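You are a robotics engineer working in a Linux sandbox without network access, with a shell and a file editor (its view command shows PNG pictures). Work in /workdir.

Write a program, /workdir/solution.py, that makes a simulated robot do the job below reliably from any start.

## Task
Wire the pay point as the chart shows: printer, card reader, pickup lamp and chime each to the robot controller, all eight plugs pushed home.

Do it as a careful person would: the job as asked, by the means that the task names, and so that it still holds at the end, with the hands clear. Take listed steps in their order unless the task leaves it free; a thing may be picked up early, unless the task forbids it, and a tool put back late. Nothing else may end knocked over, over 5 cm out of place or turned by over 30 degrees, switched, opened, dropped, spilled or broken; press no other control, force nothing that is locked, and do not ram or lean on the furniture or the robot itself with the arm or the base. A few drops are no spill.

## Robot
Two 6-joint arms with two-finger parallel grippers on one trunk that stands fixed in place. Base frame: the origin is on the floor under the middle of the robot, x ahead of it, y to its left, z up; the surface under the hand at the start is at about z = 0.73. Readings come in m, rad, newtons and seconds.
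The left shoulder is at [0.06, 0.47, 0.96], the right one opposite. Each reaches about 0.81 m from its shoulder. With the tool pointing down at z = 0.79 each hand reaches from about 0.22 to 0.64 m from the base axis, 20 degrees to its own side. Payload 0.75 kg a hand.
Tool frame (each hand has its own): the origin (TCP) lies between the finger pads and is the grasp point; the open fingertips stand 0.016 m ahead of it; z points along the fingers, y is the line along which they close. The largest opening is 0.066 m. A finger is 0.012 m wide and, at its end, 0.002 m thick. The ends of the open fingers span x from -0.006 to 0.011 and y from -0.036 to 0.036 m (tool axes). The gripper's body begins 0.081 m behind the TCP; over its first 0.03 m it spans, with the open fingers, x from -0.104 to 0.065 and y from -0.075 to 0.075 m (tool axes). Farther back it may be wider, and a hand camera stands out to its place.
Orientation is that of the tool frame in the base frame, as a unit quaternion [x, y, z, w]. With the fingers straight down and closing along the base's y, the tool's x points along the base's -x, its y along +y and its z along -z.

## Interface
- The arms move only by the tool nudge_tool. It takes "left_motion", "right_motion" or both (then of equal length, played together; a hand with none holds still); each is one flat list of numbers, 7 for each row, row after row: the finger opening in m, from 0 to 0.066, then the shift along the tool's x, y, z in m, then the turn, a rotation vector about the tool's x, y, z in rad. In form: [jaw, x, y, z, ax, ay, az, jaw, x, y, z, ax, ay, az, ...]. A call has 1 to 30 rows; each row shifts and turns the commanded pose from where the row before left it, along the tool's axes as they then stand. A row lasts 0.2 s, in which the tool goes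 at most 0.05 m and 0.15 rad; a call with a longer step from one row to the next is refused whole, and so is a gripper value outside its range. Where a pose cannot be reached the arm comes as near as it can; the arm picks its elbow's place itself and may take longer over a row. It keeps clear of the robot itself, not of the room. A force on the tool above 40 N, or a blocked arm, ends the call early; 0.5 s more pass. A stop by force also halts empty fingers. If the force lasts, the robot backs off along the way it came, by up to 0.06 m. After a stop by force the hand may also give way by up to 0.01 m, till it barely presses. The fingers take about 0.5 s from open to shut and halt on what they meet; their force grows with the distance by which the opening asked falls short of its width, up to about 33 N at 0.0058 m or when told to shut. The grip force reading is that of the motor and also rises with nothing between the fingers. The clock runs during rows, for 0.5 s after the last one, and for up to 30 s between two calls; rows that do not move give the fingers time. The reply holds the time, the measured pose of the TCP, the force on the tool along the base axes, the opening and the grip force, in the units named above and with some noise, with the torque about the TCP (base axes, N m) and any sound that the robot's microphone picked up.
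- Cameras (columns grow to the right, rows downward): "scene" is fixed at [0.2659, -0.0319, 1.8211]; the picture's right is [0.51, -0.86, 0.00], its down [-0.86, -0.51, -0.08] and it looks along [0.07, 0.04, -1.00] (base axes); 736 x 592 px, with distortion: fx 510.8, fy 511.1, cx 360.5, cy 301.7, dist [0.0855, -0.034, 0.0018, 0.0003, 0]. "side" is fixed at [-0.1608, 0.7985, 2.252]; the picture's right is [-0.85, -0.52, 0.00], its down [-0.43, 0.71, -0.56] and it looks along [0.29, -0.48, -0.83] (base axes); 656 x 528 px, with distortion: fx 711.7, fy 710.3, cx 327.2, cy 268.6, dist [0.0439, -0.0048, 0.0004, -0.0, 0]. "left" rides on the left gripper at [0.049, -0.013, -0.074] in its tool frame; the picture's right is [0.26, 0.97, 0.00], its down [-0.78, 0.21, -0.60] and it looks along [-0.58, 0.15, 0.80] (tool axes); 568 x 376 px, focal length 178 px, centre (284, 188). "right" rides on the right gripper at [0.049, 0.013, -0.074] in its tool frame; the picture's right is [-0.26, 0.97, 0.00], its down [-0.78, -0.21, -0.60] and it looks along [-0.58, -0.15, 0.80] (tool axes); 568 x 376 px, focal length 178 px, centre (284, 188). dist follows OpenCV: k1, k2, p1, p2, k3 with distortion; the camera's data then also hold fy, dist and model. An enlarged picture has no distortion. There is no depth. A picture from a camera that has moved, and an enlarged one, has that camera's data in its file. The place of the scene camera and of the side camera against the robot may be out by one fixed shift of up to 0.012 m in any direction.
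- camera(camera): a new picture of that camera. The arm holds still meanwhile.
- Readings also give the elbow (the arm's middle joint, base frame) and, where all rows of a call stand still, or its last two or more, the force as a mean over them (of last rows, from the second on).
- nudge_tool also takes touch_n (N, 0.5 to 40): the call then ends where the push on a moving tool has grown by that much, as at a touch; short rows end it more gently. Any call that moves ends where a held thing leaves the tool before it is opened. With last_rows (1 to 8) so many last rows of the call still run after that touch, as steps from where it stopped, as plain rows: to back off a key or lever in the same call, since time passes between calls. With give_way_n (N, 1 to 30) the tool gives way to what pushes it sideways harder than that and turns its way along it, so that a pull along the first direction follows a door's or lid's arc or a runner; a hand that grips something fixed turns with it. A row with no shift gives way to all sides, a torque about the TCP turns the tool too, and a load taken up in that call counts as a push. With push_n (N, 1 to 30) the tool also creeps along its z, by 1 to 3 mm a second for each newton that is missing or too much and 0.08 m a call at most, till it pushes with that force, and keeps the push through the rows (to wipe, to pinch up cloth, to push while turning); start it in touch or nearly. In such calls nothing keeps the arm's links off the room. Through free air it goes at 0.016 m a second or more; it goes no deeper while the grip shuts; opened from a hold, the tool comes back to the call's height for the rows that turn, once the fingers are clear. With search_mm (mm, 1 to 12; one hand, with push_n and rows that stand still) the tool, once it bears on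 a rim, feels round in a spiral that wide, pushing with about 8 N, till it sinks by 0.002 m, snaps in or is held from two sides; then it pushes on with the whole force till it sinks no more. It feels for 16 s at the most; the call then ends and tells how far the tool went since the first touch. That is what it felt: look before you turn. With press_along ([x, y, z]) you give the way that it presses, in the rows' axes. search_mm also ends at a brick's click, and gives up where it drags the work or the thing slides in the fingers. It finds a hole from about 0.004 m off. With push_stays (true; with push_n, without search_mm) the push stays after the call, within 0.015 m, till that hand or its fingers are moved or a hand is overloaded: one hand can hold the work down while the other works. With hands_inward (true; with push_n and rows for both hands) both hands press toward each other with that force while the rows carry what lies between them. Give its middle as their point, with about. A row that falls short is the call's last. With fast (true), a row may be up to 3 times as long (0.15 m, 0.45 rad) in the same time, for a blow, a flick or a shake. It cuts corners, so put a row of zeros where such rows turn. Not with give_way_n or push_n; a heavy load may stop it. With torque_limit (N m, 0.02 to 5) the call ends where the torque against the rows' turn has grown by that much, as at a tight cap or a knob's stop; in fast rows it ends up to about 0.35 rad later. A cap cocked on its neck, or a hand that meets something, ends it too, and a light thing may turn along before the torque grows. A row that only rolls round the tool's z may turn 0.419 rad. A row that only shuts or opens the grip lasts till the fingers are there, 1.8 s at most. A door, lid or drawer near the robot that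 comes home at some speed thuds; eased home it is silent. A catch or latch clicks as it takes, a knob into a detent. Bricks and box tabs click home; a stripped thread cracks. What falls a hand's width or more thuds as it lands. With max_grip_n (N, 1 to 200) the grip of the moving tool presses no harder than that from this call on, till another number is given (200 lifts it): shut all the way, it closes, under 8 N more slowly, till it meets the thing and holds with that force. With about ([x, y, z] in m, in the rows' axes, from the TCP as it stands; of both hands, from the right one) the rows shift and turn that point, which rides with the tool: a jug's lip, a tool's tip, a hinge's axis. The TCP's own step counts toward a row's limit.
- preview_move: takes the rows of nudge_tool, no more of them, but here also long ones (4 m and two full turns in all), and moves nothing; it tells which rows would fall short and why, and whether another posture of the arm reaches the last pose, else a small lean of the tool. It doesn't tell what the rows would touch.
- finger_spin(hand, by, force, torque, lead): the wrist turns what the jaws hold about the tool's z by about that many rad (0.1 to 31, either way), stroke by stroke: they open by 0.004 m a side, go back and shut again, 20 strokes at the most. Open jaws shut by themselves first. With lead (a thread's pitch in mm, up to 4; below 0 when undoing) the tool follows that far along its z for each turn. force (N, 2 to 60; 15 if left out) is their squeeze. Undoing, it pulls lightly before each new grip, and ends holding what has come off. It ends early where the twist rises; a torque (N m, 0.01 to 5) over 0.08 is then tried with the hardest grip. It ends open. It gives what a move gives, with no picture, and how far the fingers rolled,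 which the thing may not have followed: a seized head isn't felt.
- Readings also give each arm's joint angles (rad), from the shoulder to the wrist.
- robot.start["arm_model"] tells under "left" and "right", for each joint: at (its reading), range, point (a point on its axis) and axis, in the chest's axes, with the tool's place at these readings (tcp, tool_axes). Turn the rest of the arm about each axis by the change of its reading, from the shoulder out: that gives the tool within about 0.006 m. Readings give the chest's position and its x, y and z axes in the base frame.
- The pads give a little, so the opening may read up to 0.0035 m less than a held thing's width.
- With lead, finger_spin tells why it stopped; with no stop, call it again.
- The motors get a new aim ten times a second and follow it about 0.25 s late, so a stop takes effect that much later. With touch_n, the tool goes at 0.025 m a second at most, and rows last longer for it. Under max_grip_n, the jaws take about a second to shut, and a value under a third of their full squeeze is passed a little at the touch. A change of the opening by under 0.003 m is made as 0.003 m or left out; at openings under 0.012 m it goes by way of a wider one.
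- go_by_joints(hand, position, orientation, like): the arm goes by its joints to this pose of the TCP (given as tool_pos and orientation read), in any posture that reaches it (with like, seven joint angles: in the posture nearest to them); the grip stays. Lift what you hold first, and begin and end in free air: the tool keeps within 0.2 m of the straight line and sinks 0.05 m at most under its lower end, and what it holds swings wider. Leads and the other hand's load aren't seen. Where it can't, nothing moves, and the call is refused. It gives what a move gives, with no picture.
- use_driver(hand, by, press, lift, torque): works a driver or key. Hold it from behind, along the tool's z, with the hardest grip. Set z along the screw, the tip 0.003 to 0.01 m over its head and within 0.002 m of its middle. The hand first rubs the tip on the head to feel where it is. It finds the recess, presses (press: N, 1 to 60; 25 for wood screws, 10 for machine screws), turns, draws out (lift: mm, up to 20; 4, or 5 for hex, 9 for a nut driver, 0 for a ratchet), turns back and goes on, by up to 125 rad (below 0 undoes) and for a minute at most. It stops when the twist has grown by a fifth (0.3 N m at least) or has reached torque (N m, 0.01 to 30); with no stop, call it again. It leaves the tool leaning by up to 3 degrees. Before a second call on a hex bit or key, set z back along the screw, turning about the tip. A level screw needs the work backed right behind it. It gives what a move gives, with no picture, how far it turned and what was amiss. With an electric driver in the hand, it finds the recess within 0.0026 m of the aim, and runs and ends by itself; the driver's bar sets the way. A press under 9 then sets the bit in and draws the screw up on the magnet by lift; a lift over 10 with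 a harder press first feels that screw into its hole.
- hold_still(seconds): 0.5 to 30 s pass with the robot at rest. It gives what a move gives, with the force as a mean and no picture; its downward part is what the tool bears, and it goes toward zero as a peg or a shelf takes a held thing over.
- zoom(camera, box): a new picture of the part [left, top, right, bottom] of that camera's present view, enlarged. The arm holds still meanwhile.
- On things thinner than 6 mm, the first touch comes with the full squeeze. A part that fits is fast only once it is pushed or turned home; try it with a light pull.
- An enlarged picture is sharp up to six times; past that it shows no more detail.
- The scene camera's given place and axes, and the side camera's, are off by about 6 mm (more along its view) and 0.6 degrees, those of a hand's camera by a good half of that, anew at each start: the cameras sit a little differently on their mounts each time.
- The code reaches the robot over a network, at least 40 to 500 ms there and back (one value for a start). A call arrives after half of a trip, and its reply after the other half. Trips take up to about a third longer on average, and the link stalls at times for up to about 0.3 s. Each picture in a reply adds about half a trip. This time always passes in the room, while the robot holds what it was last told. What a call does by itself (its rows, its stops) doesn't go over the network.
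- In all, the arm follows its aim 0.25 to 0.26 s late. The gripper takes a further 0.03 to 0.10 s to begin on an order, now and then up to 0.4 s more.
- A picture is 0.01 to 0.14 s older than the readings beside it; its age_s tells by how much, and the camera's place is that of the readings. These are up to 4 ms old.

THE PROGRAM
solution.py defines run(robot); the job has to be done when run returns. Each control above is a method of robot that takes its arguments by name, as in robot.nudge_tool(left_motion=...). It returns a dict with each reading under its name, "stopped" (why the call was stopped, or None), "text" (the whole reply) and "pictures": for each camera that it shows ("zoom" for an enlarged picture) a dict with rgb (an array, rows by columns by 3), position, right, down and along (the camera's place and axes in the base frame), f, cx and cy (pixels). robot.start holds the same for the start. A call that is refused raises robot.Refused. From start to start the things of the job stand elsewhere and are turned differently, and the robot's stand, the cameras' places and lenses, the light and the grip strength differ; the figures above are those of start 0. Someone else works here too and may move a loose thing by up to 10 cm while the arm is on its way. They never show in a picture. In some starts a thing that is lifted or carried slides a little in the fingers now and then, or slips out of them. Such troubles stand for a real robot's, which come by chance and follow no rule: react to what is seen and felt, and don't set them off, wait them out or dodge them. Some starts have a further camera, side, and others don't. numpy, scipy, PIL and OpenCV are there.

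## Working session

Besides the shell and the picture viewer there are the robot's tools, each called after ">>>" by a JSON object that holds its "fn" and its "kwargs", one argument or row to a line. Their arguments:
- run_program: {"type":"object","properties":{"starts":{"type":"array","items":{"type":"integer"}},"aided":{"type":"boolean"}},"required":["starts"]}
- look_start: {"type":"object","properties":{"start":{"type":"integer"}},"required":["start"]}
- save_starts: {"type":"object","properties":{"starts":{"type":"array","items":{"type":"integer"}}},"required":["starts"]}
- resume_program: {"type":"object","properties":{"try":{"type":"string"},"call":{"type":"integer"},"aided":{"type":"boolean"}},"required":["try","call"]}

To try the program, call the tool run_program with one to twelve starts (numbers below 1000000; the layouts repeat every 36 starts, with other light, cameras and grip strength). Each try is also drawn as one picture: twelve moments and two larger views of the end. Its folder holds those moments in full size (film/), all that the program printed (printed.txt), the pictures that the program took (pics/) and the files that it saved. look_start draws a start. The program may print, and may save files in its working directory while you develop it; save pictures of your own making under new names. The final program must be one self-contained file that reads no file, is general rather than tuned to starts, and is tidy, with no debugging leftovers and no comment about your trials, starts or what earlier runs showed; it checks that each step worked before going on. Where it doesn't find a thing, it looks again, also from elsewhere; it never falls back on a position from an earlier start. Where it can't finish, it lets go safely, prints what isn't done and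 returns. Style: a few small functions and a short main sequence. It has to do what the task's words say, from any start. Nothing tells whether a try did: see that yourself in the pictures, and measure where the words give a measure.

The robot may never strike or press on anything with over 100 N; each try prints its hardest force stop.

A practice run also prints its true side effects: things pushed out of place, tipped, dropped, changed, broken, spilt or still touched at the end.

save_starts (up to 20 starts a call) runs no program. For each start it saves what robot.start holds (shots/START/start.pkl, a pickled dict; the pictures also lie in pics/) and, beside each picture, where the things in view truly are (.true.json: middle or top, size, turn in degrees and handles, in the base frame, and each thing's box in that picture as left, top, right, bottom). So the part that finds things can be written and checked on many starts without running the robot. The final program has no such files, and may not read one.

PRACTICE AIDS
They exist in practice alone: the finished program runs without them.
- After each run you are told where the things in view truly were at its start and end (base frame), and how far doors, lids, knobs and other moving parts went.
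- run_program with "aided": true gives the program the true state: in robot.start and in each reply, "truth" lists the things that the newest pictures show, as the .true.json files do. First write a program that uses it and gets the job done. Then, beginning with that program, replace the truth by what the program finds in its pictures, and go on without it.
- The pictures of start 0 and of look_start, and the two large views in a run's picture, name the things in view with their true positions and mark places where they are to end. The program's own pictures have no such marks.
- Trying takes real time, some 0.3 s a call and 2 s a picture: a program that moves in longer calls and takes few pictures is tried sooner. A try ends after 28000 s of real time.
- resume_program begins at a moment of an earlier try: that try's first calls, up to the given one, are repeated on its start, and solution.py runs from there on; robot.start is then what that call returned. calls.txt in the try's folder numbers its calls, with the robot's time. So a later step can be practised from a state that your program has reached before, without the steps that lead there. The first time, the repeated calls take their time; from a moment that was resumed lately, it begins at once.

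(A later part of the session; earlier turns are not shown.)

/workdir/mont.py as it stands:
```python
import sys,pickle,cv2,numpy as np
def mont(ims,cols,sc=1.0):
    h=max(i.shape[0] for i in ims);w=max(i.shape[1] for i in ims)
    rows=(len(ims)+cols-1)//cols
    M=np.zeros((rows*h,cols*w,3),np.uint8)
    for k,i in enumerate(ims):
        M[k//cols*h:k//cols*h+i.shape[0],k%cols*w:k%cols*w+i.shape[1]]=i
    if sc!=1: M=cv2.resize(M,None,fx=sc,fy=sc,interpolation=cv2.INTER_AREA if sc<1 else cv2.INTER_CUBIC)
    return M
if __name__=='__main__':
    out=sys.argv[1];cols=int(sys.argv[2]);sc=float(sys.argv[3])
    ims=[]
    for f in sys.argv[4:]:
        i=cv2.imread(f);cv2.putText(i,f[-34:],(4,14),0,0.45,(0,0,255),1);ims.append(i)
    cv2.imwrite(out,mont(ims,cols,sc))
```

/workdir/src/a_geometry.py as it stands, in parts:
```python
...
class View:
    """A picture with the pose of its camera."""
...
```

>>> {"fn": "run_program", "kwargs": {
  "starts": [0,1,2,3,5,6,7,8,9,10,11,12],
  "aided": true
}}

```text
start 0: the program ran to its end; ended at 37 s after 24 calls; force stops 0; side effects: none; picture: runs/006_start0/film.png
truly, at the start (base frame, m): blue lead middle [0.364, 0.039, 0.733]; blue plug middle [0.494, -0.013, 0.737], turned -76.0 degrees; blue plug middle [0.454, 0.146, 0.737], turned -76.0 degrees; white lead middle [0.367, 0.383, 0.733]; white plug middle [0.406, 0.251, 0.736], turned -127.0 degrees; white plug middle [0.505, 0.381, 0.736], turned -127.0 degrees; red lead middle [0.303, -0.393, 0.733]; red plug middle [0.378, -0.276, 0.736], turned -69.0 degrees; red plug middle [0.437, -0.428, 0.736], turned -69.0 degrees; green lead middle [0.384, -0.224, 0.733]; green plug middle [0.485, -0.126, 0.736], turned -82.0 degrees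; green plug middle [0.509, -0.288, 0.736], turned -82.0 degrees
truly, at the end (base frame, m): blue lead middle [0.364, 0.039, 0.733]; blue plug middle [0.494, -0.013, 0.737], turned -76.0 degrees; blue plug middle [0.454, 0.146, 0.737], turned -76.0 degrees; white lead middle [0.367, 0.383, 0.733]; white plug middle [0.406, 0.251, 0.736], turned -127.0 degrees; white plug middle [0.505, 0.381, 0.736], turned -127.0 degrees; red lead middle [0.303, -0.393, 0.733]; red plug middle [0.378, -0.276, 0.736], turned -69.0 degrees; red plug middle [0.437, -0.428, 0.736], turned -69.0 degrees; green lead middle [0.384, -0.224, 0.733]; green plug middle [0.485, -0.126, 0.736], turned -82.0 degrees; green plug middle [0.509, -0.288, 0.736], turned -82.0 degrees
left fingers False [0. 0. 0. 0. 0. 0.] [ 1.01 -0.16  1.93 -0.32  1.2   1.11]
right fingers True [0.51 3.32 5.76 0.   0.   0.  ] [ 0.85 -0.38  2.12 -0.29  1.16  0.93]
   locate left 8 (28, 0.1) [  8.16 -16.9   -5.31] [ 0.63 -1.75  4.12] 0.6s
   locate left 10 (40, 0.11) [-1.7   1.65  1.58] [-0.05  0.25  0.11] 0.2s
   locate left 12 (24, 0.12) [-0.08 -1.9   0.26] [0.05 0.   0.04] 0.1s
left belief [-0.42 -0.02  0.28  2.15  0.38  2.24] [-13.01 -11.7   -1.63   0.11  -0.29   1.  ] [ 0.91  0.41 -2.24 -0.66  1.85 -0.61] [ 0.07  0.31  0.09  0.09  0.04 -0.64]
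   locate right 18 (33, 0.1) [ 2.11 -8.08 -5.84] [ 0.44 -0.28  0.05] 0.6s
   locate right 20 (46, 0.13) [ 0.86  0.14 -1.51] [-0.22 -0.17  0.18] 0.2s
   locate right 22 (17, 0.12) [ 0.51 -0.24  0.47] [ 0.22  0.16 -0.2 ] 0.1s
right belief [-0.48  0.37  0.11  0.59 -0.91 -0.89] [-5.49 -8.23  0.14 -0.09  0.21  2.61] [ 0.51  3.32  5.76 -1.52 -3.55 -0.21] [ 0.    0.01 -0.16 -0.79 -0.57  0.93]

start 1: the program ran to its end; ended at 29 s after 24 calls; force stops 0; side effects: none; picture: runs/006_start1/film.png
truly, at the start (base frame, m): blue lead middle [0.402, 0.011, 0.733]; blue plug middle [0.502, -0.075, 0.737], turned -93.0 degrees; blue plug middle [0.511, 0.089, 0.737], turned -93.0 degrees; white lead middle [0.355, 0.365, 0.733]; white plug middle [0.397, 0.233, 0.736], turned -126.0 degrees; white plug middle [0.494, 0.366, 0.736], turned -126.0 degrees; red lead middle [0.289, -0.31, 0.733]; red plug middle [0.379, -0.205, 0.736], turned -77.0 degrees; red plug middle [0.416, -0.365, 0.736], turned -77.0 degrees; green lead middle [0.29, -0.073, 0.733]; green plug middle [0.36, 0.049, 0.736], turned -66.0 degrees; green plug middle [0.428, -0.1, 0.736], turned -66.0 degrees; wiring chart middle [0.754, -0.133, 0.863], turned -86.0 degrees
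truly, at the end (base frame, m): blue lead middle [0.402, 0.011, 0.733]; blue plug middle [0.502, -0.075, 0.737], turned -93.0 degrees; blue plug middle [0.511, 0.089, 0.737], turned -93.0 degrees; white lead middle [0.355, 0.365, 0.733]; white plug middle [0.397, 0.233, 0.736], turned -126.0 degrees; white plug middle [0.494, 0.366, 0.736], turned -126.0 degrees; red lead middle [0.289, -0.31, 0.733]; red plug middle [0.379, -0.205, 0.736], turned -77.0 degrees; red plug middle [0.416, -0.365, 0.736], turned -77.0 degrees; green lead middle [0.29, -0.073, 0.733]; green plug middle [0.36, 0.049, 0.736], turned -66.0 degrees; green plug middle [0.428, -0.1, 0.736], turned -66.0 degrees
left fingers True [-1.13  2.49  2.49  0.    0.    0.  ] [ 1.02 -0.17  1.93 -0.32  1.2   1.11]
right fingers True [ 3.71 -2.58 -4.73  0.    0.    0.  ] [ 0.85 -0.38  2.13 -0.29  1.16  0.93]
   locate left 8 (30, 0.1) [  0.55 -18.14  -7.91] [-0.23 -1.79  2.11] 0.6s
   locate left 10 (43, 0.1) [ 1.17 -0.36 -1.9 ] [ 0.25 -0.29 -0.33] 0.3s
   locate left 12 (26, 0.1) [ 1.96 -0.38 -0.4 ] [-0.1   0.56  0.07] 0.1s
left belief [-1.01  0.36 -0.15  3.34 -1.04 -1.52] [ -6.37 -17.44   1.08  -0.17   0.39  -3.78] [-1.14  2.5   2.48 -2.25 -3.27  0.38] [-0.28 -0.05  0.12  0.1  -0.56 -0.37]
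   locate right 18 (34, 0.12) [ 7.07 -7.57 -8.58] [-1.26  0.7   4.91] 0.5s
   locate right 20 (46, 0.12) [ 0.8   0.33 -1.59] [-0.23 -0.31  0.03] 0.2s
   locate right 22 (20, 0.13) [1.67 0.21 0.51] [ 0.16  0.49 -0.01] 0.1s
right belief [-0.24  0.53 -0.3  -1.5   0.71 -3.66] [ -7.28 -11.24   2.6    0.2    0.31   1.13] [ 3.72 -2.58 -4.73  1.23 -3.25 -0.93] [-0.12  0.01 -0.21 -0.57 -0.55  0.66]

start 2: the program ran to its end; ended at 34 s after 24 calls; force stops 0; side effects: none; picture: runs/006_start2/film.png
truly, at the start (base frame, m): blue lead middle [0.331, 0.105, 0.734]; blue plug middle [0.38, -0.027, 0.737], turned -124.0 degrees; blue plug middle [0.471, 0.11, 0.737], turned -124.0 degrees; white lead middle [0.241, 0.157, 0.733]; white plug middle [0.363, 0.092, 0.736], turned -83.0 degrees; white plug middle [0.34, 0.254, 0.736], turned -82.0 degrees; red lead middle [0.422, -0.458, 0.733]; red plug middle [0.504, -0.345, 0.736], turned -72.0 degrees; red plug middle [0.554, -0.501, 0.736], turned -72.0 degrees; green lead middle [0.311, -0.176, 0.733]; green plug middle [0.407, -0.074, 0.736], turned -79.0 degrees; green plug middle [0.438, -0.235, 0.736], turned -79.0 degrees; wiring chart middle [0.76, -0.128, 0.863], turned -93.0 degrees
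truly, at the end (base frame, m): blue lead middle [0.331, 0.105, 0.734]; blue plug middle [0.38, -0.027, 0.737], turned -124.0 degrees; blue plug middle [0.471, 0.11, 0.737], turned -124.0 degrees; white lead middle [0.241, 0.157, 0.733]; white plug middle [0.363, 0.092, 0.736], turned -83.0 degrees; white plug middle [0.34, 0.254, 0.736], turned -82.0 degrees; red lead middle [0.422, -0.458, 0.733]; red plug middle [0.504, -0.345, 0.736], turned -72.0 degrees; red plug middle [0.554, -0.501, 0.736], turned -72.0 degrees; green lead middle [0.311, -0.176, 0.733]; green plug middle [0.407, -0.074, 0.736], turned -79.0 degrees; green plug middle [0.438, -0.235, 0.736], turned -79.0 degrees
left fingers True [-1.82  2.76  0.35  0.    0.    0.  ] [ 1.02 -0.16  1.93 -0.32  1.2   1.11]
right fingers True [-3.18 -2.04 -0.26  0.    0.    0.  ] [ 0.84 -0.38  2.13 -0.28  1.16  0.92]
   locate left 8 (29, 0.1) [  7.78 -21.96 -11.78] [ 1.15 -2.3   6.48] 0.6s
   locate left 10 (44, 0.11) [-2.03  1.68  3.  ] [-0.12  0.31  0.23] 0.2s
   locate left 12 (26, 0.14) [ 0.06 -0.63 -0.57] [-0.02  0.07  0.  ] 0.2s
left belief [-0.93 -0.02  0.23  3.12  0.64  3.35] [-12.76 -14.47   2.2    0.27  -0.24  -0.09] [-1.82  2.77  0.35  0.23  1.3  -0.84] [ 0.03  0.17  0.23  0.31 -0.03 -0.63]
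   locate right 18 (33, 0.11) [ 5.44 -6.59 -7.81] [-0.69  0.03  1.47] 0.7s
   locate right 20 (42, 0.12) [ 0.29 -0.46 -0.81] [-0.22 -0.15  0.01] 0.2s
   locate right 22 (21, 0.15) [0.15 0.37 0.16] [0.14 0.27 0.04] 0.1s
right belief [-0.45  0.45 -0.45 -0.18  0.41 -1.77] [-6.08 -9.    3.05 -0.18 -0.01  2.63] [-3.18 -2.04 -0.26 -0.63 -0.86 -0.44] [ 0.1  -0.01 -0.12 -0.59 -0.53  0.13]

start 3: the program ran to its end; ended at 32 s after 24 calls; force stops 0; side effects: none; picture: runs/006_start3/film.png
truly, at the start (base frame, m): blue lead middle [0.364, 0.023, 0.733]; blue plug middle [0.49, -0.037, 0.737], turned -80.0 degrees; blue plug middle [0.461, 0.124, 0.737], turned -80.0 degrees; white lead middle [0.311, 0.278, 0.733]; white plug middle [0.433, 0.213, 0.736], turned -82.0 degrees; white plug middle [0.409, 0.376, 0.736], turned -82.0 degrees; red lead middle [0.48, -0.356, 0.733]; red plug middle [0.607, -0.299, 0.736], turned -99.0 degrees; red plug middle [0.572, -0.459, 0.736], turned -103.0 degrees; green lead middle [0.319, -0.182, 0.733]; green plug middle [0.434, -0.101, 0.736], turned -90.0 degrees; green plug middle [0.433, -0.265, 0.736], turned -90.0 degrees
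truly, at the end (base frame, m): blue lead middle [0.364, 0.023, 0.733]; blue plug middle [0.49, -0.037, 0.737], turned -80.0 degrees; blue plug middle [0.461, 0.124, 0.737], turned -80.0 degrees; white lead middle [0.311, 0.278, 0.733]; white plug middle [0.433, 0.213, 0.736], turned -82.0 degrees; white plug middle [0.409, 0.376, 0.736], turned -82.0 degrees; red lead middle [0.48, -0.356, 0.733]; red plug middle [0.607, -0.299, 0.736], turned -99.0 degrees; red plug middle [0.572, -0.459, 0.736], turned -103.0 degrees; green lead middle [0.319, -0.182, 0.733]; green plug middle [0.434, -0.101, 0.736], turned -90.0 degrees; green plug middle [0.433, -0.265, 0.736], turned -90.0 degrees
left fingers True [  4.97  -4.18 -12.2    0.     0.     0.  ] [ 1.02 -0.17  1.93 -0.32  1.2   1.11]
right fingers True [ 0.61  1.86 -1.91  0.    0.    0.  ] [ 0.83 -0.38  2.13 -0.28  1.17  0.92]
   locate left 8 (34, 0.1) [  5.94 -14.12  -8.04] [0.4  0.12 0.63] 0.7s
   locate left 10 (49, 0.1) [-0.74  1.59  0.93] [-0.08  0.19 -0.01] 0.2s
   locate left 12 (22, 0.08) [ 0.59 -0.77  0.22] [0.01 0.16 0.12] 0.1s
left belief [-0.21  0.1   0.31 -0.58  0.01  1.22] [ -7.65 -10.29   1.77  -0.05   0.11   2.8 ] [  4.97  -4.18 -12.2   -1.27  -1.31  -0.32] [-0.07  0.09  0.03  0.08 -0.18 -0.66]
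   locate right 18 (37, 0.12) [  2.31 -14.75  -4.54] [ 1.08  0.01 -0.76] 0.5s
   locate right 20 (43, 0.12) [ 0.31 -1.35 -0.54] [ 0.1  -0.05 -0.05] 0.2s
   locate right 22 (19, 0.14) [-0.14  1.92  0.03] [-0.24  0.21  0.08] 0.1s
right belief [-0.2   0.34 -0.42 -0.24 -1.29  0.68] [ -1.71 -10.23   2.8   -0.27  -0.41   1.64] [ 0.61  1.85 -1.91  1.27  4.79  0.17] [-0.   -0.2   0.08  0.16  0.06 -0.13]

start 5: the program ran to its end; ended at 30 s after 24 calls; force stops 0; side effects: none; picture: runs/006_start5/film.png
truly, at the start (base frame, m): blue lead middle [0.314, 0.046, 0.733]; blue plug middle [0.423, -0.042, 0.737], turned -93.0 degrees; blue plug middle [0.432, 0.122, 0.737], turned -93.0 degrees; white lead middle [0.277, 0.172, 0.734]; white plug middle [0.379, 0.079, 0.736], turned -96.0 degrees; white plug middle [0.396, 0.242, 0.736], turned -96.0 degrees; red lead middle [0.263, -0.196, 0.734]; red plug middle [0.402, -0.186, 0.736], turned -122.0 degrees; red plug middle [0.315, -0.324, 0.736], turned -122.0 degrees; green lead middle [0.374, -0.188, 0.733]; green plug middle [0.487, -0.105, 0.736], turned -89.0 degrees; green plug middle [0.49, -0.269, 0.736], turned -89.0 degrees; wiring chart middle [0.754, -0.123, 0.863], turned -86.0 degrees
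truly, at the end (base frame, m): blue lead middle [0.314, 0.046, 0.733]; blue plug middle [0.423, -0.042, 0.737], turned -93.0 degrees; blue plug middle [0.432, 0.122, 0.737], turned -93.0 degrees; white lead middle [0.277, 0.172, 0.734]; white plug middle [0.379, 0.079, 0.736], turned -96.0 degrees; white plug middle [0.396, 0.242, 0.736], turned -96.0 degrees; red lead middle [0.263, -0.196, 0.734]; red plug middle [0.402, -0.186, 0.736], turned -122.0 degrees; red plug middle [0.315, -0.324, 0.736], turned -122.0 degrees; green lead middle [0.374, -0.188, 0.733]; green plug middle [0.487, -0.105, 0.736], turned -89.0 degrees; green plug middle [0.49, -0.269, 0.736], turned -89.0 degrees
left fingers True [ 3.36 -3.28 -2.17  0.    0.    0.  ] [ 1.01 -0.17  1.93 -0.32  1.2   1.1 ]
right fingers True [-0.13  1.54  3.09  0.    0.    0.  ] [ 0.84 -0.38  2.13 -0.28  1.16  0.92]
   locate left 8 (35, 0.1) [  8.93 -16.57  -9.69] [ 1.2   0.09 -1.38] 0.6s
   locate left 10 (51, 0.11) [-0.54  1.42  1.26] [-0.    0.02  0.02] 0.2s
   locate left 12 (23, 0.11) [ 0.53 -0.69 -0.48] [-0.12  0.27 -0.01] 0.2s
left belief [-0.01 -0.11  0.14 -0.34  1.33 -0.84] [-11.62  -9.82   2.9    0.19  -0.02   5.  ] [ 3.36 -3.28 -2.17  0.14 -0.94  0.2 ] [ 0.03  0.08  0.16  0.83 -0.3  -0.37]
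   locate right 18 (34, 0.11) [ 2.94 -9.05 -7.22] [ 0.66 -0.11 -3.32] 2.0s
   locate right 20 (46, 0.13) [ 0.54 -1.64  1.  ] [ 0.23  0.38 -0.09] 0.2s
   locate right 22 (21, 0.13) [-0.81  0.27  0.  ] [ 0.36 -0.38 -0.08] 0.1s
right belief [-0.31  0.24 -0.14 -0.01 -0.52  3.01] [-5.38 -8.75  3.22 -0.69 -0.29  1.03] [-0.13  1.55  3.1  -5.98  1.4   0.76] [ 0.17 -0.17 -0.07 -1.2   0.09  0.41]

start 6: the program ran to its end; ended at 29 s after 24 calls; force stops 0; side effects: none; picture: runs/006_start6/film.png
truly, at the start (base frame, m): blue lead middle [0.29, 0.006, 0.733]; blue plug middle [0.381, -0.101, 0.737], turned -102.0 degrees; blue plug middle [0.42, 0.065, 0.737], turned -101.0 degrees; white lead middle [0.391, 0.167, 0.733]; white plug middle [0.501, 0.073, 0.736], turned -92.0 degrees; white plug middle [0.506, 0.237, 0.736], turned -92.0 degrees; red lead middle [0.309, -0.381, 0.733]; red plug middle [0.421, -0.299, 0.736], turned -90.0 degrees; red plug middle [0.42, -0.463, 0.736], turned -90.0 degrees; green lead middle [0.365, -0.101, 0.733]; green plug middle [0.505, -0.084, 0.736], turned -119.0 degrees; green plug middle [0.425, -0.228, 0.736], turned -119.0 degrees
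truly, at the end (base frame, m): blue lead middle [0.29, 0.006, 0.733]; blue plug middle [0.381, -0.101, 0.737], turned -102.0 degrees; blue plug middle [0.42, 0.065, 0.737], turned -101.0 degrees; white lead middle [0.391, 0.167, 0.733]; white plug middle [0.501, 0.073, 0.736], turned -92.0 degrees; white plug middle [0.506, 0.237, 0.736], turned -92.0 degrees; red lead middle [0.309, -0.381, 0.733]; red plug middle [0.421, -0.299, 0.736], turned -90.0 degrees; red plug middle [0.42, -0.463, 0.736], turned -90.0 degrees; green lead middle [0.365, -0.101, 0.733]; green plug middle [0.505, -0.084, 0.736], turned -119.0 degrees; green plug middle [0.425, -0.228, 0.736], turned -119.0 degrees
left fingers False [0. 0. 0. 0. 0. 0.] [ 1.01 -0.17  1.92 -0.31  1.2   1.1 ]
right fingers True [-5.64 -5.37  0.56  0.    0.    0.  ] [ 0.84 -0.38  2.12 -0.28  1.16  0.92]
   locate left 8 (38, 0.11) [ 8.38 -7.67 -5.46] [-0.43  1.03 -2.83] 0.6s
   locate left 10 (40, 0.11) [ 0.36  0.97 -0.5 ] [-0.29  0.22 -0.08] 0.2s
   locate left 12 (26, 0.13) [ 1.52 -1.11 -1.78] [ 0.31 -0.01 -0.12] 0.1s
left belief [ 0.57  0.05  0.17 -2.49 -0.32 -0.12] [-8.5  -5.65  2.61 -0.11 -0.09  5.54] [-0.05  3.63 -0.93 -1.25  4.27  0.03] [-0.16  0.14  0.36 -1.33  0.43  0.3 ]
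   locate right 18 (33, 0.11) [ 2.79 -6.13 -7.69] [-0.13 -0.8  -2.76] 0.5s
   locate right 20 (42, 0.13) [-0.22 -1.09  0.21] [0.09 0.07 0.08] 0.3s
   locate right 22 (24, 0.14) [-0.11  0.88 -0.18] [0.17 0.11 0.04] 0.1s
right belief [-0.63  0.55 -0.28  1.01 -0.28  1.23] [-5.91 -7.26  1.76 -0.41 -0.26  2.81] [-5.64 -5.37  0.56 -2.1   1.56  0.3 ] [ 0.11 -0.15 -0.06 -0.79 -0.25 -0.13]

start 7: the program ran to its end; ended at 30 s after 24 calls; force stops 0; side effects: none; picture: runs/006_start7/film.png
truly, at the start (base frame, m): blue lead middle [0.372, -0.017, 0.733]; blue plug middle [0.486, -0.098, 0.737], turned -90.0 degrees; blue plug middle [0.486, 0.066, 0.737], turned -87.0 degrees; white lead middle [0.279, 0.321, 0.733]; white plug middle [0.324, 0.19, 0.736], turned -125.0 degrees; white plug middle [0.417, 0.324, 0.736], turned -125.0 degrees; red lead middle [0.434, -0.403, 0.733]; red plug middle [0.509, -0.287, 0.736], turned -69.0 degrees; red plug middle [0.568, -0.44, 0.736], turned -69.0 degrees; green lead middle [0.354, -0.07, 0.733]; green plug middle [0.459, 0.015, 0.736], turned -87.0 degrees; green plug middle [0.478, -0.147, 0.736], turned -89.0 degrees
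truly, at the end (base frame, m): blue lead middle [0.372, -0.017, 0.733]; blue plug middle [0.486, -0.098, 0.737], turned -90.0 degrees; blue plug middle [0.486, 0.066, 0.737], turned -87.0 degrees; white lead middle [0.279, 0.321, 0.733]; white plug middle [0.324, 0.19, 0.736], turned -125.0 degrees; white plug middle [0.417, 0.324, 0.736], turned -125.0 degrees; red lead middle [0.434, -0.403, 0.733]; red plug middle [0.509, -0.287, 0.736], turned -69.0 degrees; red plug middle [0.568, -0.44, 0.736], turned -69.0 degrees; green lead middle [0.354, -0.07, 0.733]; green plug middle [0.459, 0.015, 0.736], turned -87.0 degrees; green plug middle [0.478, -0.147, 0.736], turned -89.0 degrees
left fingers True [ 0.66 -0.44 -2.68  0.    0.    0.  ] [ 1.02 -0.17  1.93 -0.32  1.2   1.1 ]
right fingers False [0. 0. 0. 0. 0. 0.] [ 0.84 -0.38  2.13 -0.29  1.16  0.93]
   locate left 8 (38, 0.12) [ 6.13 -7.87 -6.27] [-0.2   1.27  0.98] 0.6s
   locate left 10 (46, 0.09) [-2.79  1.38  1.68] [-0.11  0.29 -0.01] 0.2s
   locate left 12 (25, 0.12) [ 0.23 -0.49  0.5 ] [-0.01  0.09  0.26] 0.2s
left belief [ 0.03  0.32 -0.51 -1.67 -0.09  2.33] [-3.04 -9.49  4.27  0.04  0.24  2.44] [ 0.66 -0.44 -2.68 -0.74 -3.45 -0.59] [ 0.01  0.04  0.01  0.26 -0.31 -1.16]
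   locate right 18 (31, 0.12) [ 5.9  -6.11 -6.1 ] [-1.22 -0.38  0.98] 0.5s
   locate right 20 (45, 0.13) [-0.05 -1.05 -0.21] [0.   0.09 0.03] 0.2s
   locate right 22 (18, 0.17) [0.1  0.77 0.17] [ 0.15  0.03 -0.08] 0.1s
right belief [-0.17  0.56 -0.04 -0.53  0.94 -0.47] [ -8.7  -10.9   -1.51  -0.27  -0.16   0.28] [ 0.88  0.14 -0.23 -1.55  0.55 -0.12] [ 0.03 -0.11  0.   -0.56 -0.21  0.59]

start 8: the program ran to its end; ended at 30 s after 24 calls; force stops 0; side effects: none; picture: runs/006_start8/film.png
truly, at the start (base frame, m): blue lead middle [0.39, 0.134, 0.733]; blue plug middle [0.485, 0.031, 0.737], turned -101.0 degrees; blue plug middle [0.517, 0.192, 0.737], turned -101.0 degrees; white lead middle [0.247, 0.294, 0.733]; white plug middle [0.289, 0.162, 0.736], turned -126.0 degrees; white plug middle [0.386, 0.294, 0.736], turned -126.0 degrees; red lead middle [0.281, -0.257, 0.733]; red plug middle [0.396, -0.178, 0.737], turned -90.0 degrees; red plug middle [0.391, -0.341, 0.736], turned -92.0 degrees; green lead middle [0.391, -0.185, 0.733]; green plug middle [0.507, -0.106, 0.736], turned -92.0 degrees; green plug middle [0.502, -0.27, 0.736], turned -92.0 degrees
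truly, at the end (base frame, m): blue lead middle [0.39, 0.134, 0.733]; blue plug middle [0.485, 0.031, 0.737], turned -101.0 degrees; blue plug middle [0.517, 0.192, 0.737], turned -101.0 degrees; white lead middle [0.247, 0.294, 0.733]; white plug middle [0.289, 0.162, 0.736], turned -126.0 degrees; white plug middle [0.386, 0.294, 0.736], turned -126.0 degrees; red lead middle [0.281, -0.257, 0.733]; red plug middle [0.396, -0.178, 0.737], turned -90.0 degrees; red plug middle [0.391, -0.341, 0.736], turned -92.0 degrees; green lead middle [0.391, -0.185, 0.733]; green plug middle [0.507, -0.106, 0.736], turned -92.0 degrees; green plug middle [0.502, -0.27, 0.736], turned -92.0 degrees
left fingers True [ 1.7   1.47 -2.39  0.    0.    0.  ] [ 1.01 -0.17  1.93 -0.32  1.19  1.11]
right fingers True [ 1.23  0.59 -1.7   0.    0.    0.  ] [ 0.84 -0.38  2.13 -0.28  1.16  0.92]
   locate left 8 (38, 0.11) [ 7.78 -9.36 -7.45] [0.53 0.88 0.49] 0.6s
   locate left 10 (46, 0.12) [-2.86  1.31  2.42] [-0.19  0.27 -0.04] 0.2s
   locate left 12 (25, 0.13) [ 0.27 -1.29  0.44] [0.19 0.31 0.1 ] 0.2s
left belief [ 0.04  0.25 -0.47 -1.44  0.54  1.67] [-5.21 -8.79  4.21 -0.08  0.09  3.79] [ 1.7   1.47 -2.39 -3.18 -0.65 -0.41] [ 0.02  0.19 -0.08 -0.55 -0.36 -0.39]
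   locate right 18 (33, 0.12) [ 7.83 -7.88 -7.63] [-0.86  0.22  2.85] 2.2s
   locate right 20 (45, 0.12) [ 0.83 -1.44  0.37] [ 0.12  0.01 -0.13] 0.2s
   locate right 22 (20, 0.16) [ 0.68  2.11 -0.35] [-0.2   0.55  0.18] 0.1s
right belief [ 0.07  0.03 -0.16 -1.38  0.77 -1.51] [ -7.85 -10.93   3.94  -0.3   -0.37  -2.08] [ 1.23  0.59 -1.7   2.01  4.54 -0.39] [-0.03 -0.2   0.17  0.11 -0.3   0.06]

start 9: the program ran to its end; ended at 28 s after 24 calls; force stops 0; side effects: none; picture: runs/006_start9/film.png
truly, at the start (base frame, m): blue lead middle [0.323, 0.13, 0.733]; blue plug middle [0.446, 0.063, 0.737], turned -83.0 degrees; blue plug middle [0.425, 0.226, 0.737], turned -83.0 degrees; white lead middle [0.371, 0.458, 0.733]; white plug middle [0.448, 0.343, 0.736], turned -110.0 degrees; white plug middle [0.504, 0.497, 0.736], turned -110.0 degrees; red lead middle [0.285, -0.267, 0.733]; red plug middle [0.398, -0.188, 0.736], turned -91.0 degrees; red plug middle [0.395, -0.352, 0.736], turned -91.0 degrees; green lead middle [0.312, 0.019, 0.733]; green plug middle [0.417, 0.112, 0.736], turned -84.0 degrees; green plug middle [0.434, -0.05, 0.736], turned -84.0 degrees
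truly, at the end (base frame, m): blue lead middle [0.323, 0.13, 0.733]; blue plug middle [0.446, 0.063, 0.737], turned -83.0 degrees; blue plug middle [0.425, 0.226, 0.737], turned -83.0 degrees; white lead middle [0.371, 0.458, 0.733]; white plug middle [0.448, 0.343, 0.736], turned -110.0 degrees; white plug middle [0.504, 0.497, 0.736], turned -110.0 degrees; red lead middle [0.285, -0.267, 0.733]; red plug middle [0.398, -0.188, 0.736], turned -91.0 degrees; red plug middle [0.395, -0.352, 0.736], turned -91.0 degrees; green lead middle [0.312, 0.019, 0.733]; green plug middle [0.417, 0.112, 0.736], turned -84.0 degrees; green plug middle [0.434, -0.05, 0.736], turned -84.0 degrees
left fingers False [0. 0. 0. 0. 0. 0.] [ 1.02 -0.16  1.92 -0.31  1.2   1.1 ]
right fingers True [ 3.19 -0.03 -5.62  0.    0.    0.  ] [ 0.84 -0.38  2.13 -0.28  1.16  0.92]
   locate left 8 (51, 0.1) [15.64 85.07 -8.01] [ 1.75  0.47 -0.9 ] 0.6s
   locate left 10 (41, 0.11) [-0.15  0.99  1.03] [-0.11  0.31  0.09] 0.2s
   locate left 12 (25, 0.13) [-0.11 -0.03 -0.79] [0.02 0.18 0.01] 0.1s
left belief [ 0.48  0.22 -0.41 -0.97  2.12  0.23] [-14.89  88.52   1.99   0.27  -0.12   1.36] [-1.36  0.03  1.32 -0.54  0.13 -0.05] [ 0.08  0.01  0.2   0.18 -0.38 -0.43]
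   locate right 18 (23, 0.13) [ 13.31 103.16 -12.92] [-1.5  -1.75 -5.49] 2.1s
   locate right 20 (45, 0.12) [-2.64 -1.86  3.62] [-0.17 -0.16 -0.01] 0.2s
   locate right 22 (20, 0.13) [ 0.74  0.59 -0.15] [ 0.1   0.28 -0.08] 0.1s
right belief [-1.51  0.07 -0.11  3.4   1.03  1.23] [-8.93 93.04  3.1  -0.24 -0.01  0.94] [ 3.18 -0.03 -5.62  0.87 -0.61  0.33] [-0.14 -0.03  0.07 -0.55 -0.4   0.51]

start 10: the program ran to its end; ended at 30 s after 24 calls; force stops 0; side effects: none; picture: runs/006_start10/film.png
truly, at the start (base frame, m): blue lead middle [0.382, -0.042, 0.733]; blue plug middle [0.503, -0.113, 0.737], turned -84.0 degrees; blue plug middle [0.487, 0.051, 0.737], turned -84.0 degrees; white lead middle [0.37, 0.264, 0.733]; white plug middle [0.497, 0.208, 0.736], turned -77.0 degrees; white plug middle [0.461, 0.368, 0.736], turned -77.0 degrees; red lead middle [0.268, -0.287, 0.734]; red plug middle [0.384, -0.211, 0.737], turned -92.0 degrees; red plug middle [0.376, -0.374, 0.736], turned -93.0 degrees; green lead middle [0.372, -0.233, 0.733]; green plug middle [0.432, -0.105, 0.736], turned -60.0 degrees; green plug middle [0.512, -0.249, 0.736], turned -61.0 degrees; wiring chart middle [0.742, -0.101, 0.863], turned -94.0 degrees
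truly, at the end (base frame, m): blue lead middle [0.382, -0.042, 0.733]; blue plug middle [0.503, -0.113, 0.737], turned -84.0 degrees; blue plug middle [0.487, 0.051, 0.737], turned -84.0 degrees; white lead middle [0.37, 0.264, 0.733]; white plug middle [0.497, 0.208, 0.736], turned -77.0 degrees; white plug middle [0.461, 0.368, 0.736], turned -77.0 degrees; red lead middle [0.268, -0.287, 0.734]; red plug middle [0.384, -0.211, 0.737], turned -92.0 degrees; red plug middle [0.376, -0.374, 0.736], turned -93.0 degrees; green lead middle [0.372, -0.233, 0.733]; green plug middle [0.432, -0.105, 0.736], turned -60.0 degrees; green plug middle [0.512, -0.249, 0.736], turned -61.0 degrees
left fingers True [-2.09 -1.14  0.65  0.    0.    0.  ] [ 1.02 -0.17  1.93 -0.31  1.2   1.1 ]
right fingers True [-5.53  0.39 -1.48  0.    0.    0.  ] [ 0.85 -0.38  2.12 -0.29  1.16  0.93]
   locate left 8 (37, 0.09) [ 2.79 -7.73 -4.93] [-1.25  0.   -0.85] 0.6s
   locate left 10 (42, 0.11) [ 1.53  1.14 -1.1 ] [-0.04  0.12  0.03] 0.2s
   locate left 12 (25, 0.11) [-0.02 -1.25 -0.47] [ 0.16 -0.05 -0.11] 0.2s
left belief [ 0.2   0.11  0.41 -0.85 -1.4   0.36] [ -5.38 -10.48   1.13  -0.01  -0.21   3.32] [-2.09 -1.14  0.65 -0.68  3.42 -0.09] [-0.02  0.25  0.21 -0.69  0.33  0.02]
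   locate right 18 (27, 0.12) [  7.15  -0.89 -10.41] [-1.65 -0.7  -2.35] 2.2s
   locate right 20 (41, 0.11) [ 0.31 -0.74  1.86] [ 0.05  0.17 -0.09] 0.2s
   locate right 22 (23, 0.12) [ 0.78  0.11 -0.73] [0.43 0.14 0.07] 0.2s
right belief [-0.6  -0.05 -0.21  1.3   1.64  0.58] [-12.04  -8.09   4.05  -0.48  -0.1    0.9 ] [-5.53  0.38 -1.48 -2.5  -0.3   0.13] [ 0.   -0.11  0.09 -1.07 -0.42  0.58]

start 11: the program ran to its end; ended at 27 s after 24 calls; force stops 0; side effects: none; picture: runs/006_start11/film.png
truly, at the start (base frame, m): blue lead middle [0.309, 0.088, 0.734]; blue plug middle [0.421, 0.005, 0.737], turned -90.0 degrees; blue plug middle [0.423, 0.17, 0.737], turned -90.0 degrees; white lead middle [0.384, 0.228, 0.733]; white plug middle [0.491, 0.14, 0.736], turned -93.0 degrees; white plug middle [0.498, 0.303, 0.736], turned -93.0 degrees; red lead middle [0.352, -0.18, 0.734]; red plug middle [0.487, -0.15, 0.736], turned -113.0 degrees; red plug middle [0.423, -0.301, 0.736], turned -114.0 degrees; green lead middle [0.349, -0.186, 0.733]; green plug middle [0.425, -0.065, 0.736], turned -65.0 degrees; green plug middle [0.484, -0.217, 0.736], turned -64.0 degrees
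truly, at the end (base frame, m): blue lead middle [0.309, 0.088, 0.734]; blue plug middle [0.421, 0.005, 0.737], turned -90.0 degrees; blue plug middle [0.423, 0.17, 0.737], turned -90.0 degrees; white lead middle [0.384, 0.228, 0.733]; white plug middle [0.491, 0.14, 0.736], turned -93.0 degrees; white plug middle [0.498, 0.303, 0.736], turned -93.0 degrees; red lead middle [0.352, -0.18, 0.734]; red plug middle [0.487, -0.15, 0.736], turned -113.0 degrees; red plug middle [0.423, -0.301, 0.736], turned -114.0 degrees; green lead middle [0.349, -0.186, 0.733]; green plug middle [0.425, -0.065, 0.736], turned -65.0 degrees; green plug middle [0.484, -0.217, 0.736], turned -64.0 degrees
left fingers False [0. 0. 0. 0. 0. 0.] [ 1.02 -0.17  1.93 -0.32  1.2   1.1 ]
right fingers False [0. 0. 0. 0. 0. 0.] [ 0.84 -0.38  2.12 -0.28  1.17  0.93]
   locate left 8 (60, 0.1) [ 5.25 64.08  4.56] [-3.9   3.4  -3.05] 0.7s
   locate left 10 (41, 0.11) [-1.21  0.54 -0.64] [-0.26  0.21 -0.24] 0.2s
   locate left 12 (24, 0.1) [-1.14  0.    1.36] [ 0.09 -0.38  0.34] 0.2s
left belief [ 1.62  0.18 -0.77 -4.65 -2.46  1.84] [ 5.55 43.02  0.68  0.02  0.08  6.35] [ 2.31 -1.46 -0.93  2.02 -1.75 -0.46] [ 0.03 -0.02 -0.13  0.23  0.26 -0.27]
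   locate right 18 (22, 0.09) [ 2.25 42.49 -2.23] [ 0.61 -0.75  0.99] 0.5s
   locate right 20 (43, 0.13) [ 1.75 -1.77 -1.55] [ 0.25 -0.11  0.2 ] 0.2s
   locate right 22 (20, 0.19) [-0.36  1.82 -1.25] [-0.1   0.48  0.35] 0.1s
right belief [-0.06 -0.04  0.15  0.27 -0.65 -1.22] [-3.35 42.23  0.05 -0.29 -0.7  -4.42] [ 0.65 -0.25  0.35 -0.13  7.16 -0.34] [ 0.13 -0.13  0.23 -0.06 -0.14 -1.57]

start 12: the program ran to its end; ended at 45 s after 24 calls; force stops 0; side effects: none; picture: runs/006_start12/film.png
truly, at the start (base frame, m): blue lead middle [0.307, -0.012, 0.733]; blue plug middle [0.375, -0.134, 0.737], turned -115.0 degrees; blue plug middle [0.444, 0.014, 0.737], turned -115.0 degrees; white lead middle [0.367, 0.2, 0.733]; white plug middle [0.486, 0.13, 0.736], turned -84.0 degrees; white plug middle [0.47, 0.293, 0.736], turned -84.0 degrees; red lead middle [0.373, -0.49, 0.733]; red plug middle [0.503, -0.442, 0.736], turned -106.0 degrees; red plug middle [0.458, -0.6, 0.736], turned -106.0 degrees; green lead middle [0.384, -0.294, 0.733]; green plug middle [0.501, -0.217, 0.736], turned -92.0 degrees; green plug middle [0.495, -0.381, 0.736], turned -92.0 degrees
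truly, at the end (base frame, m): blue lead middle [0.307, -0.012, 0.733]; blue plug middle [0.375, -0.134, 0.737], turned -115.0 degrees; blue plug middle [0.444, 0.014, 0.737], turned -115.0 degrees; white lead middle [0.367, 0.2, 0.733]; white plug middle [0.486, 0.13, 0.736], turned -84.0 degrees; white plug middle [0.47, 0.293, 0.736], turned -84.0 degrees; red lead middle [0.373, -0.49, 0.733]; red plug middle [0.503, -0.442, 0.736], turned -106.0 degrees; red plug middle [0.458, -0.6, 0.736], turned -106.0 degrees; green lead middle [0.384, -0.294, 0.733]; green plug middle [0.501, -0.217, 0.736], turned -92.0 degrees; green plug middle [0.495, -0.381, 0.736], turned -92.0 degrees
left fingers True [ 1.57  0.7  -0.6   0.    0.    0.  ] [ 1.02 -0.17  1.93 -0.32  1.2   1.11]
right fingers False [0. 0. 0. 0. 0. 0.] [ 0.84 -0.38  2.12 -0.28  1.16  0.91]
   locate left 8 (32, 0.1) [   4.07 -109.7   -10.15] [ 0.92  1.69 -2.92] 0.5s
   locate left 10 (45, 0.11) [-4.27  1.11  1.37] [-0.06  0.08 -0.01] 0.2s
   locate left 12 (24, 0.11) [ 0.31 -1.12  0.43] [0.14 0.04 0.01] 0.1s
left belief [ 0.22  0.38  0.13 -2.97  0.82  0.35] [  -5.82 -104.5     1.83   -0.55    0.47   11.19] [ 1.58  0.71 -0.6  -2.38 -3.02 -0.08] [-0.02  0.28 -0.07 -0.79 -0.2   0.09]
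   locate right 18 (50, 0.12) [  12.76 -113.72   -6.25] [1.17 0.21 3.99] 0.5s
   locate right 20 (42, 0.14) [-0.19  2.12 -1.42] [-0.56 -0.56  0.08] 0.2s
   locate right 22 (21, 0.12) [0.59 0.54 0.39] [0.03 0.3  0.02] 0.2s
right belief [ 0.07  0.53 -0.52  0.47 -1.36 -4.53] [  -5.63 -105.71    0.23    0.16    0.18    5.6 ] [ 0.48  0.74 -0.02  0.83 -2.06 -1.14] [-0.01 -0.01 -0.06 -0.18 -0.51  0.18]
```

```bash
cd /workdir && cat > ld.py <<'E'
import pickle,glob,numpy as np,cv2
from mont import mont
np.set_printoptions(precision=2,suppress=True,linewidth=200)
def load(run,s): return pickle.load(open(f'/workdir/runs/{run:03d}_start{s}/log.pkl','rb'))
def views(L,tag=None,side=None): return [r for r in L if 'view' in r and (tag is None or r['tag']==tag) and (side is None or r['side']==side)]
def show(ims,cols,sc=1.0,fn='v/a.png'): cv2.imwrite('/workdir/'+fn,mont([np.ascontiguousarray(i[...,::-1]).astype(np.uint8) for i in ims],cols,sc))
def lab(i,t,rot=False):
    i=np.ascontiguousarray(i[::-1,::-1] if rot else i).astype(np.uint8).copy();cv2.putText(i,str(t),(4,16),0,0.55,(255,0,255),1,cv2.LINE_AA);return i
def mk(r,S):
    v=S.View.__new__(S.View);v.rgb=r['rgb'].astype(np.float32);v.grey=v.rgb.mean(2);v.pose=r['pose'].copy();v.lens=r['lens'];v.q=r['q'];v.note={};return v
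E
python3 - <<'E'
import sys;sys.path.insert(0,'/workdir')
from ld import *
ims=[lab(views(load(6,s),'',h)[0]['rgb'],(s,h)) for s,h in((0,'left'),(6,'left'),(7,'right'),(9,'left'),(11,'left'),(11,'right'),(12,'right'),(3,'left'),(1,'left'))]
show(ims,3,0.8)
ims=[lab(views(load(6,s),t,h)[0]['rgb'],(s,h),1) for s in (0,3) for h in('left','right') for t in('whole','survey')]
show(ims,2,1.0,'v/b.png')
E
```

```text
(no output)
```

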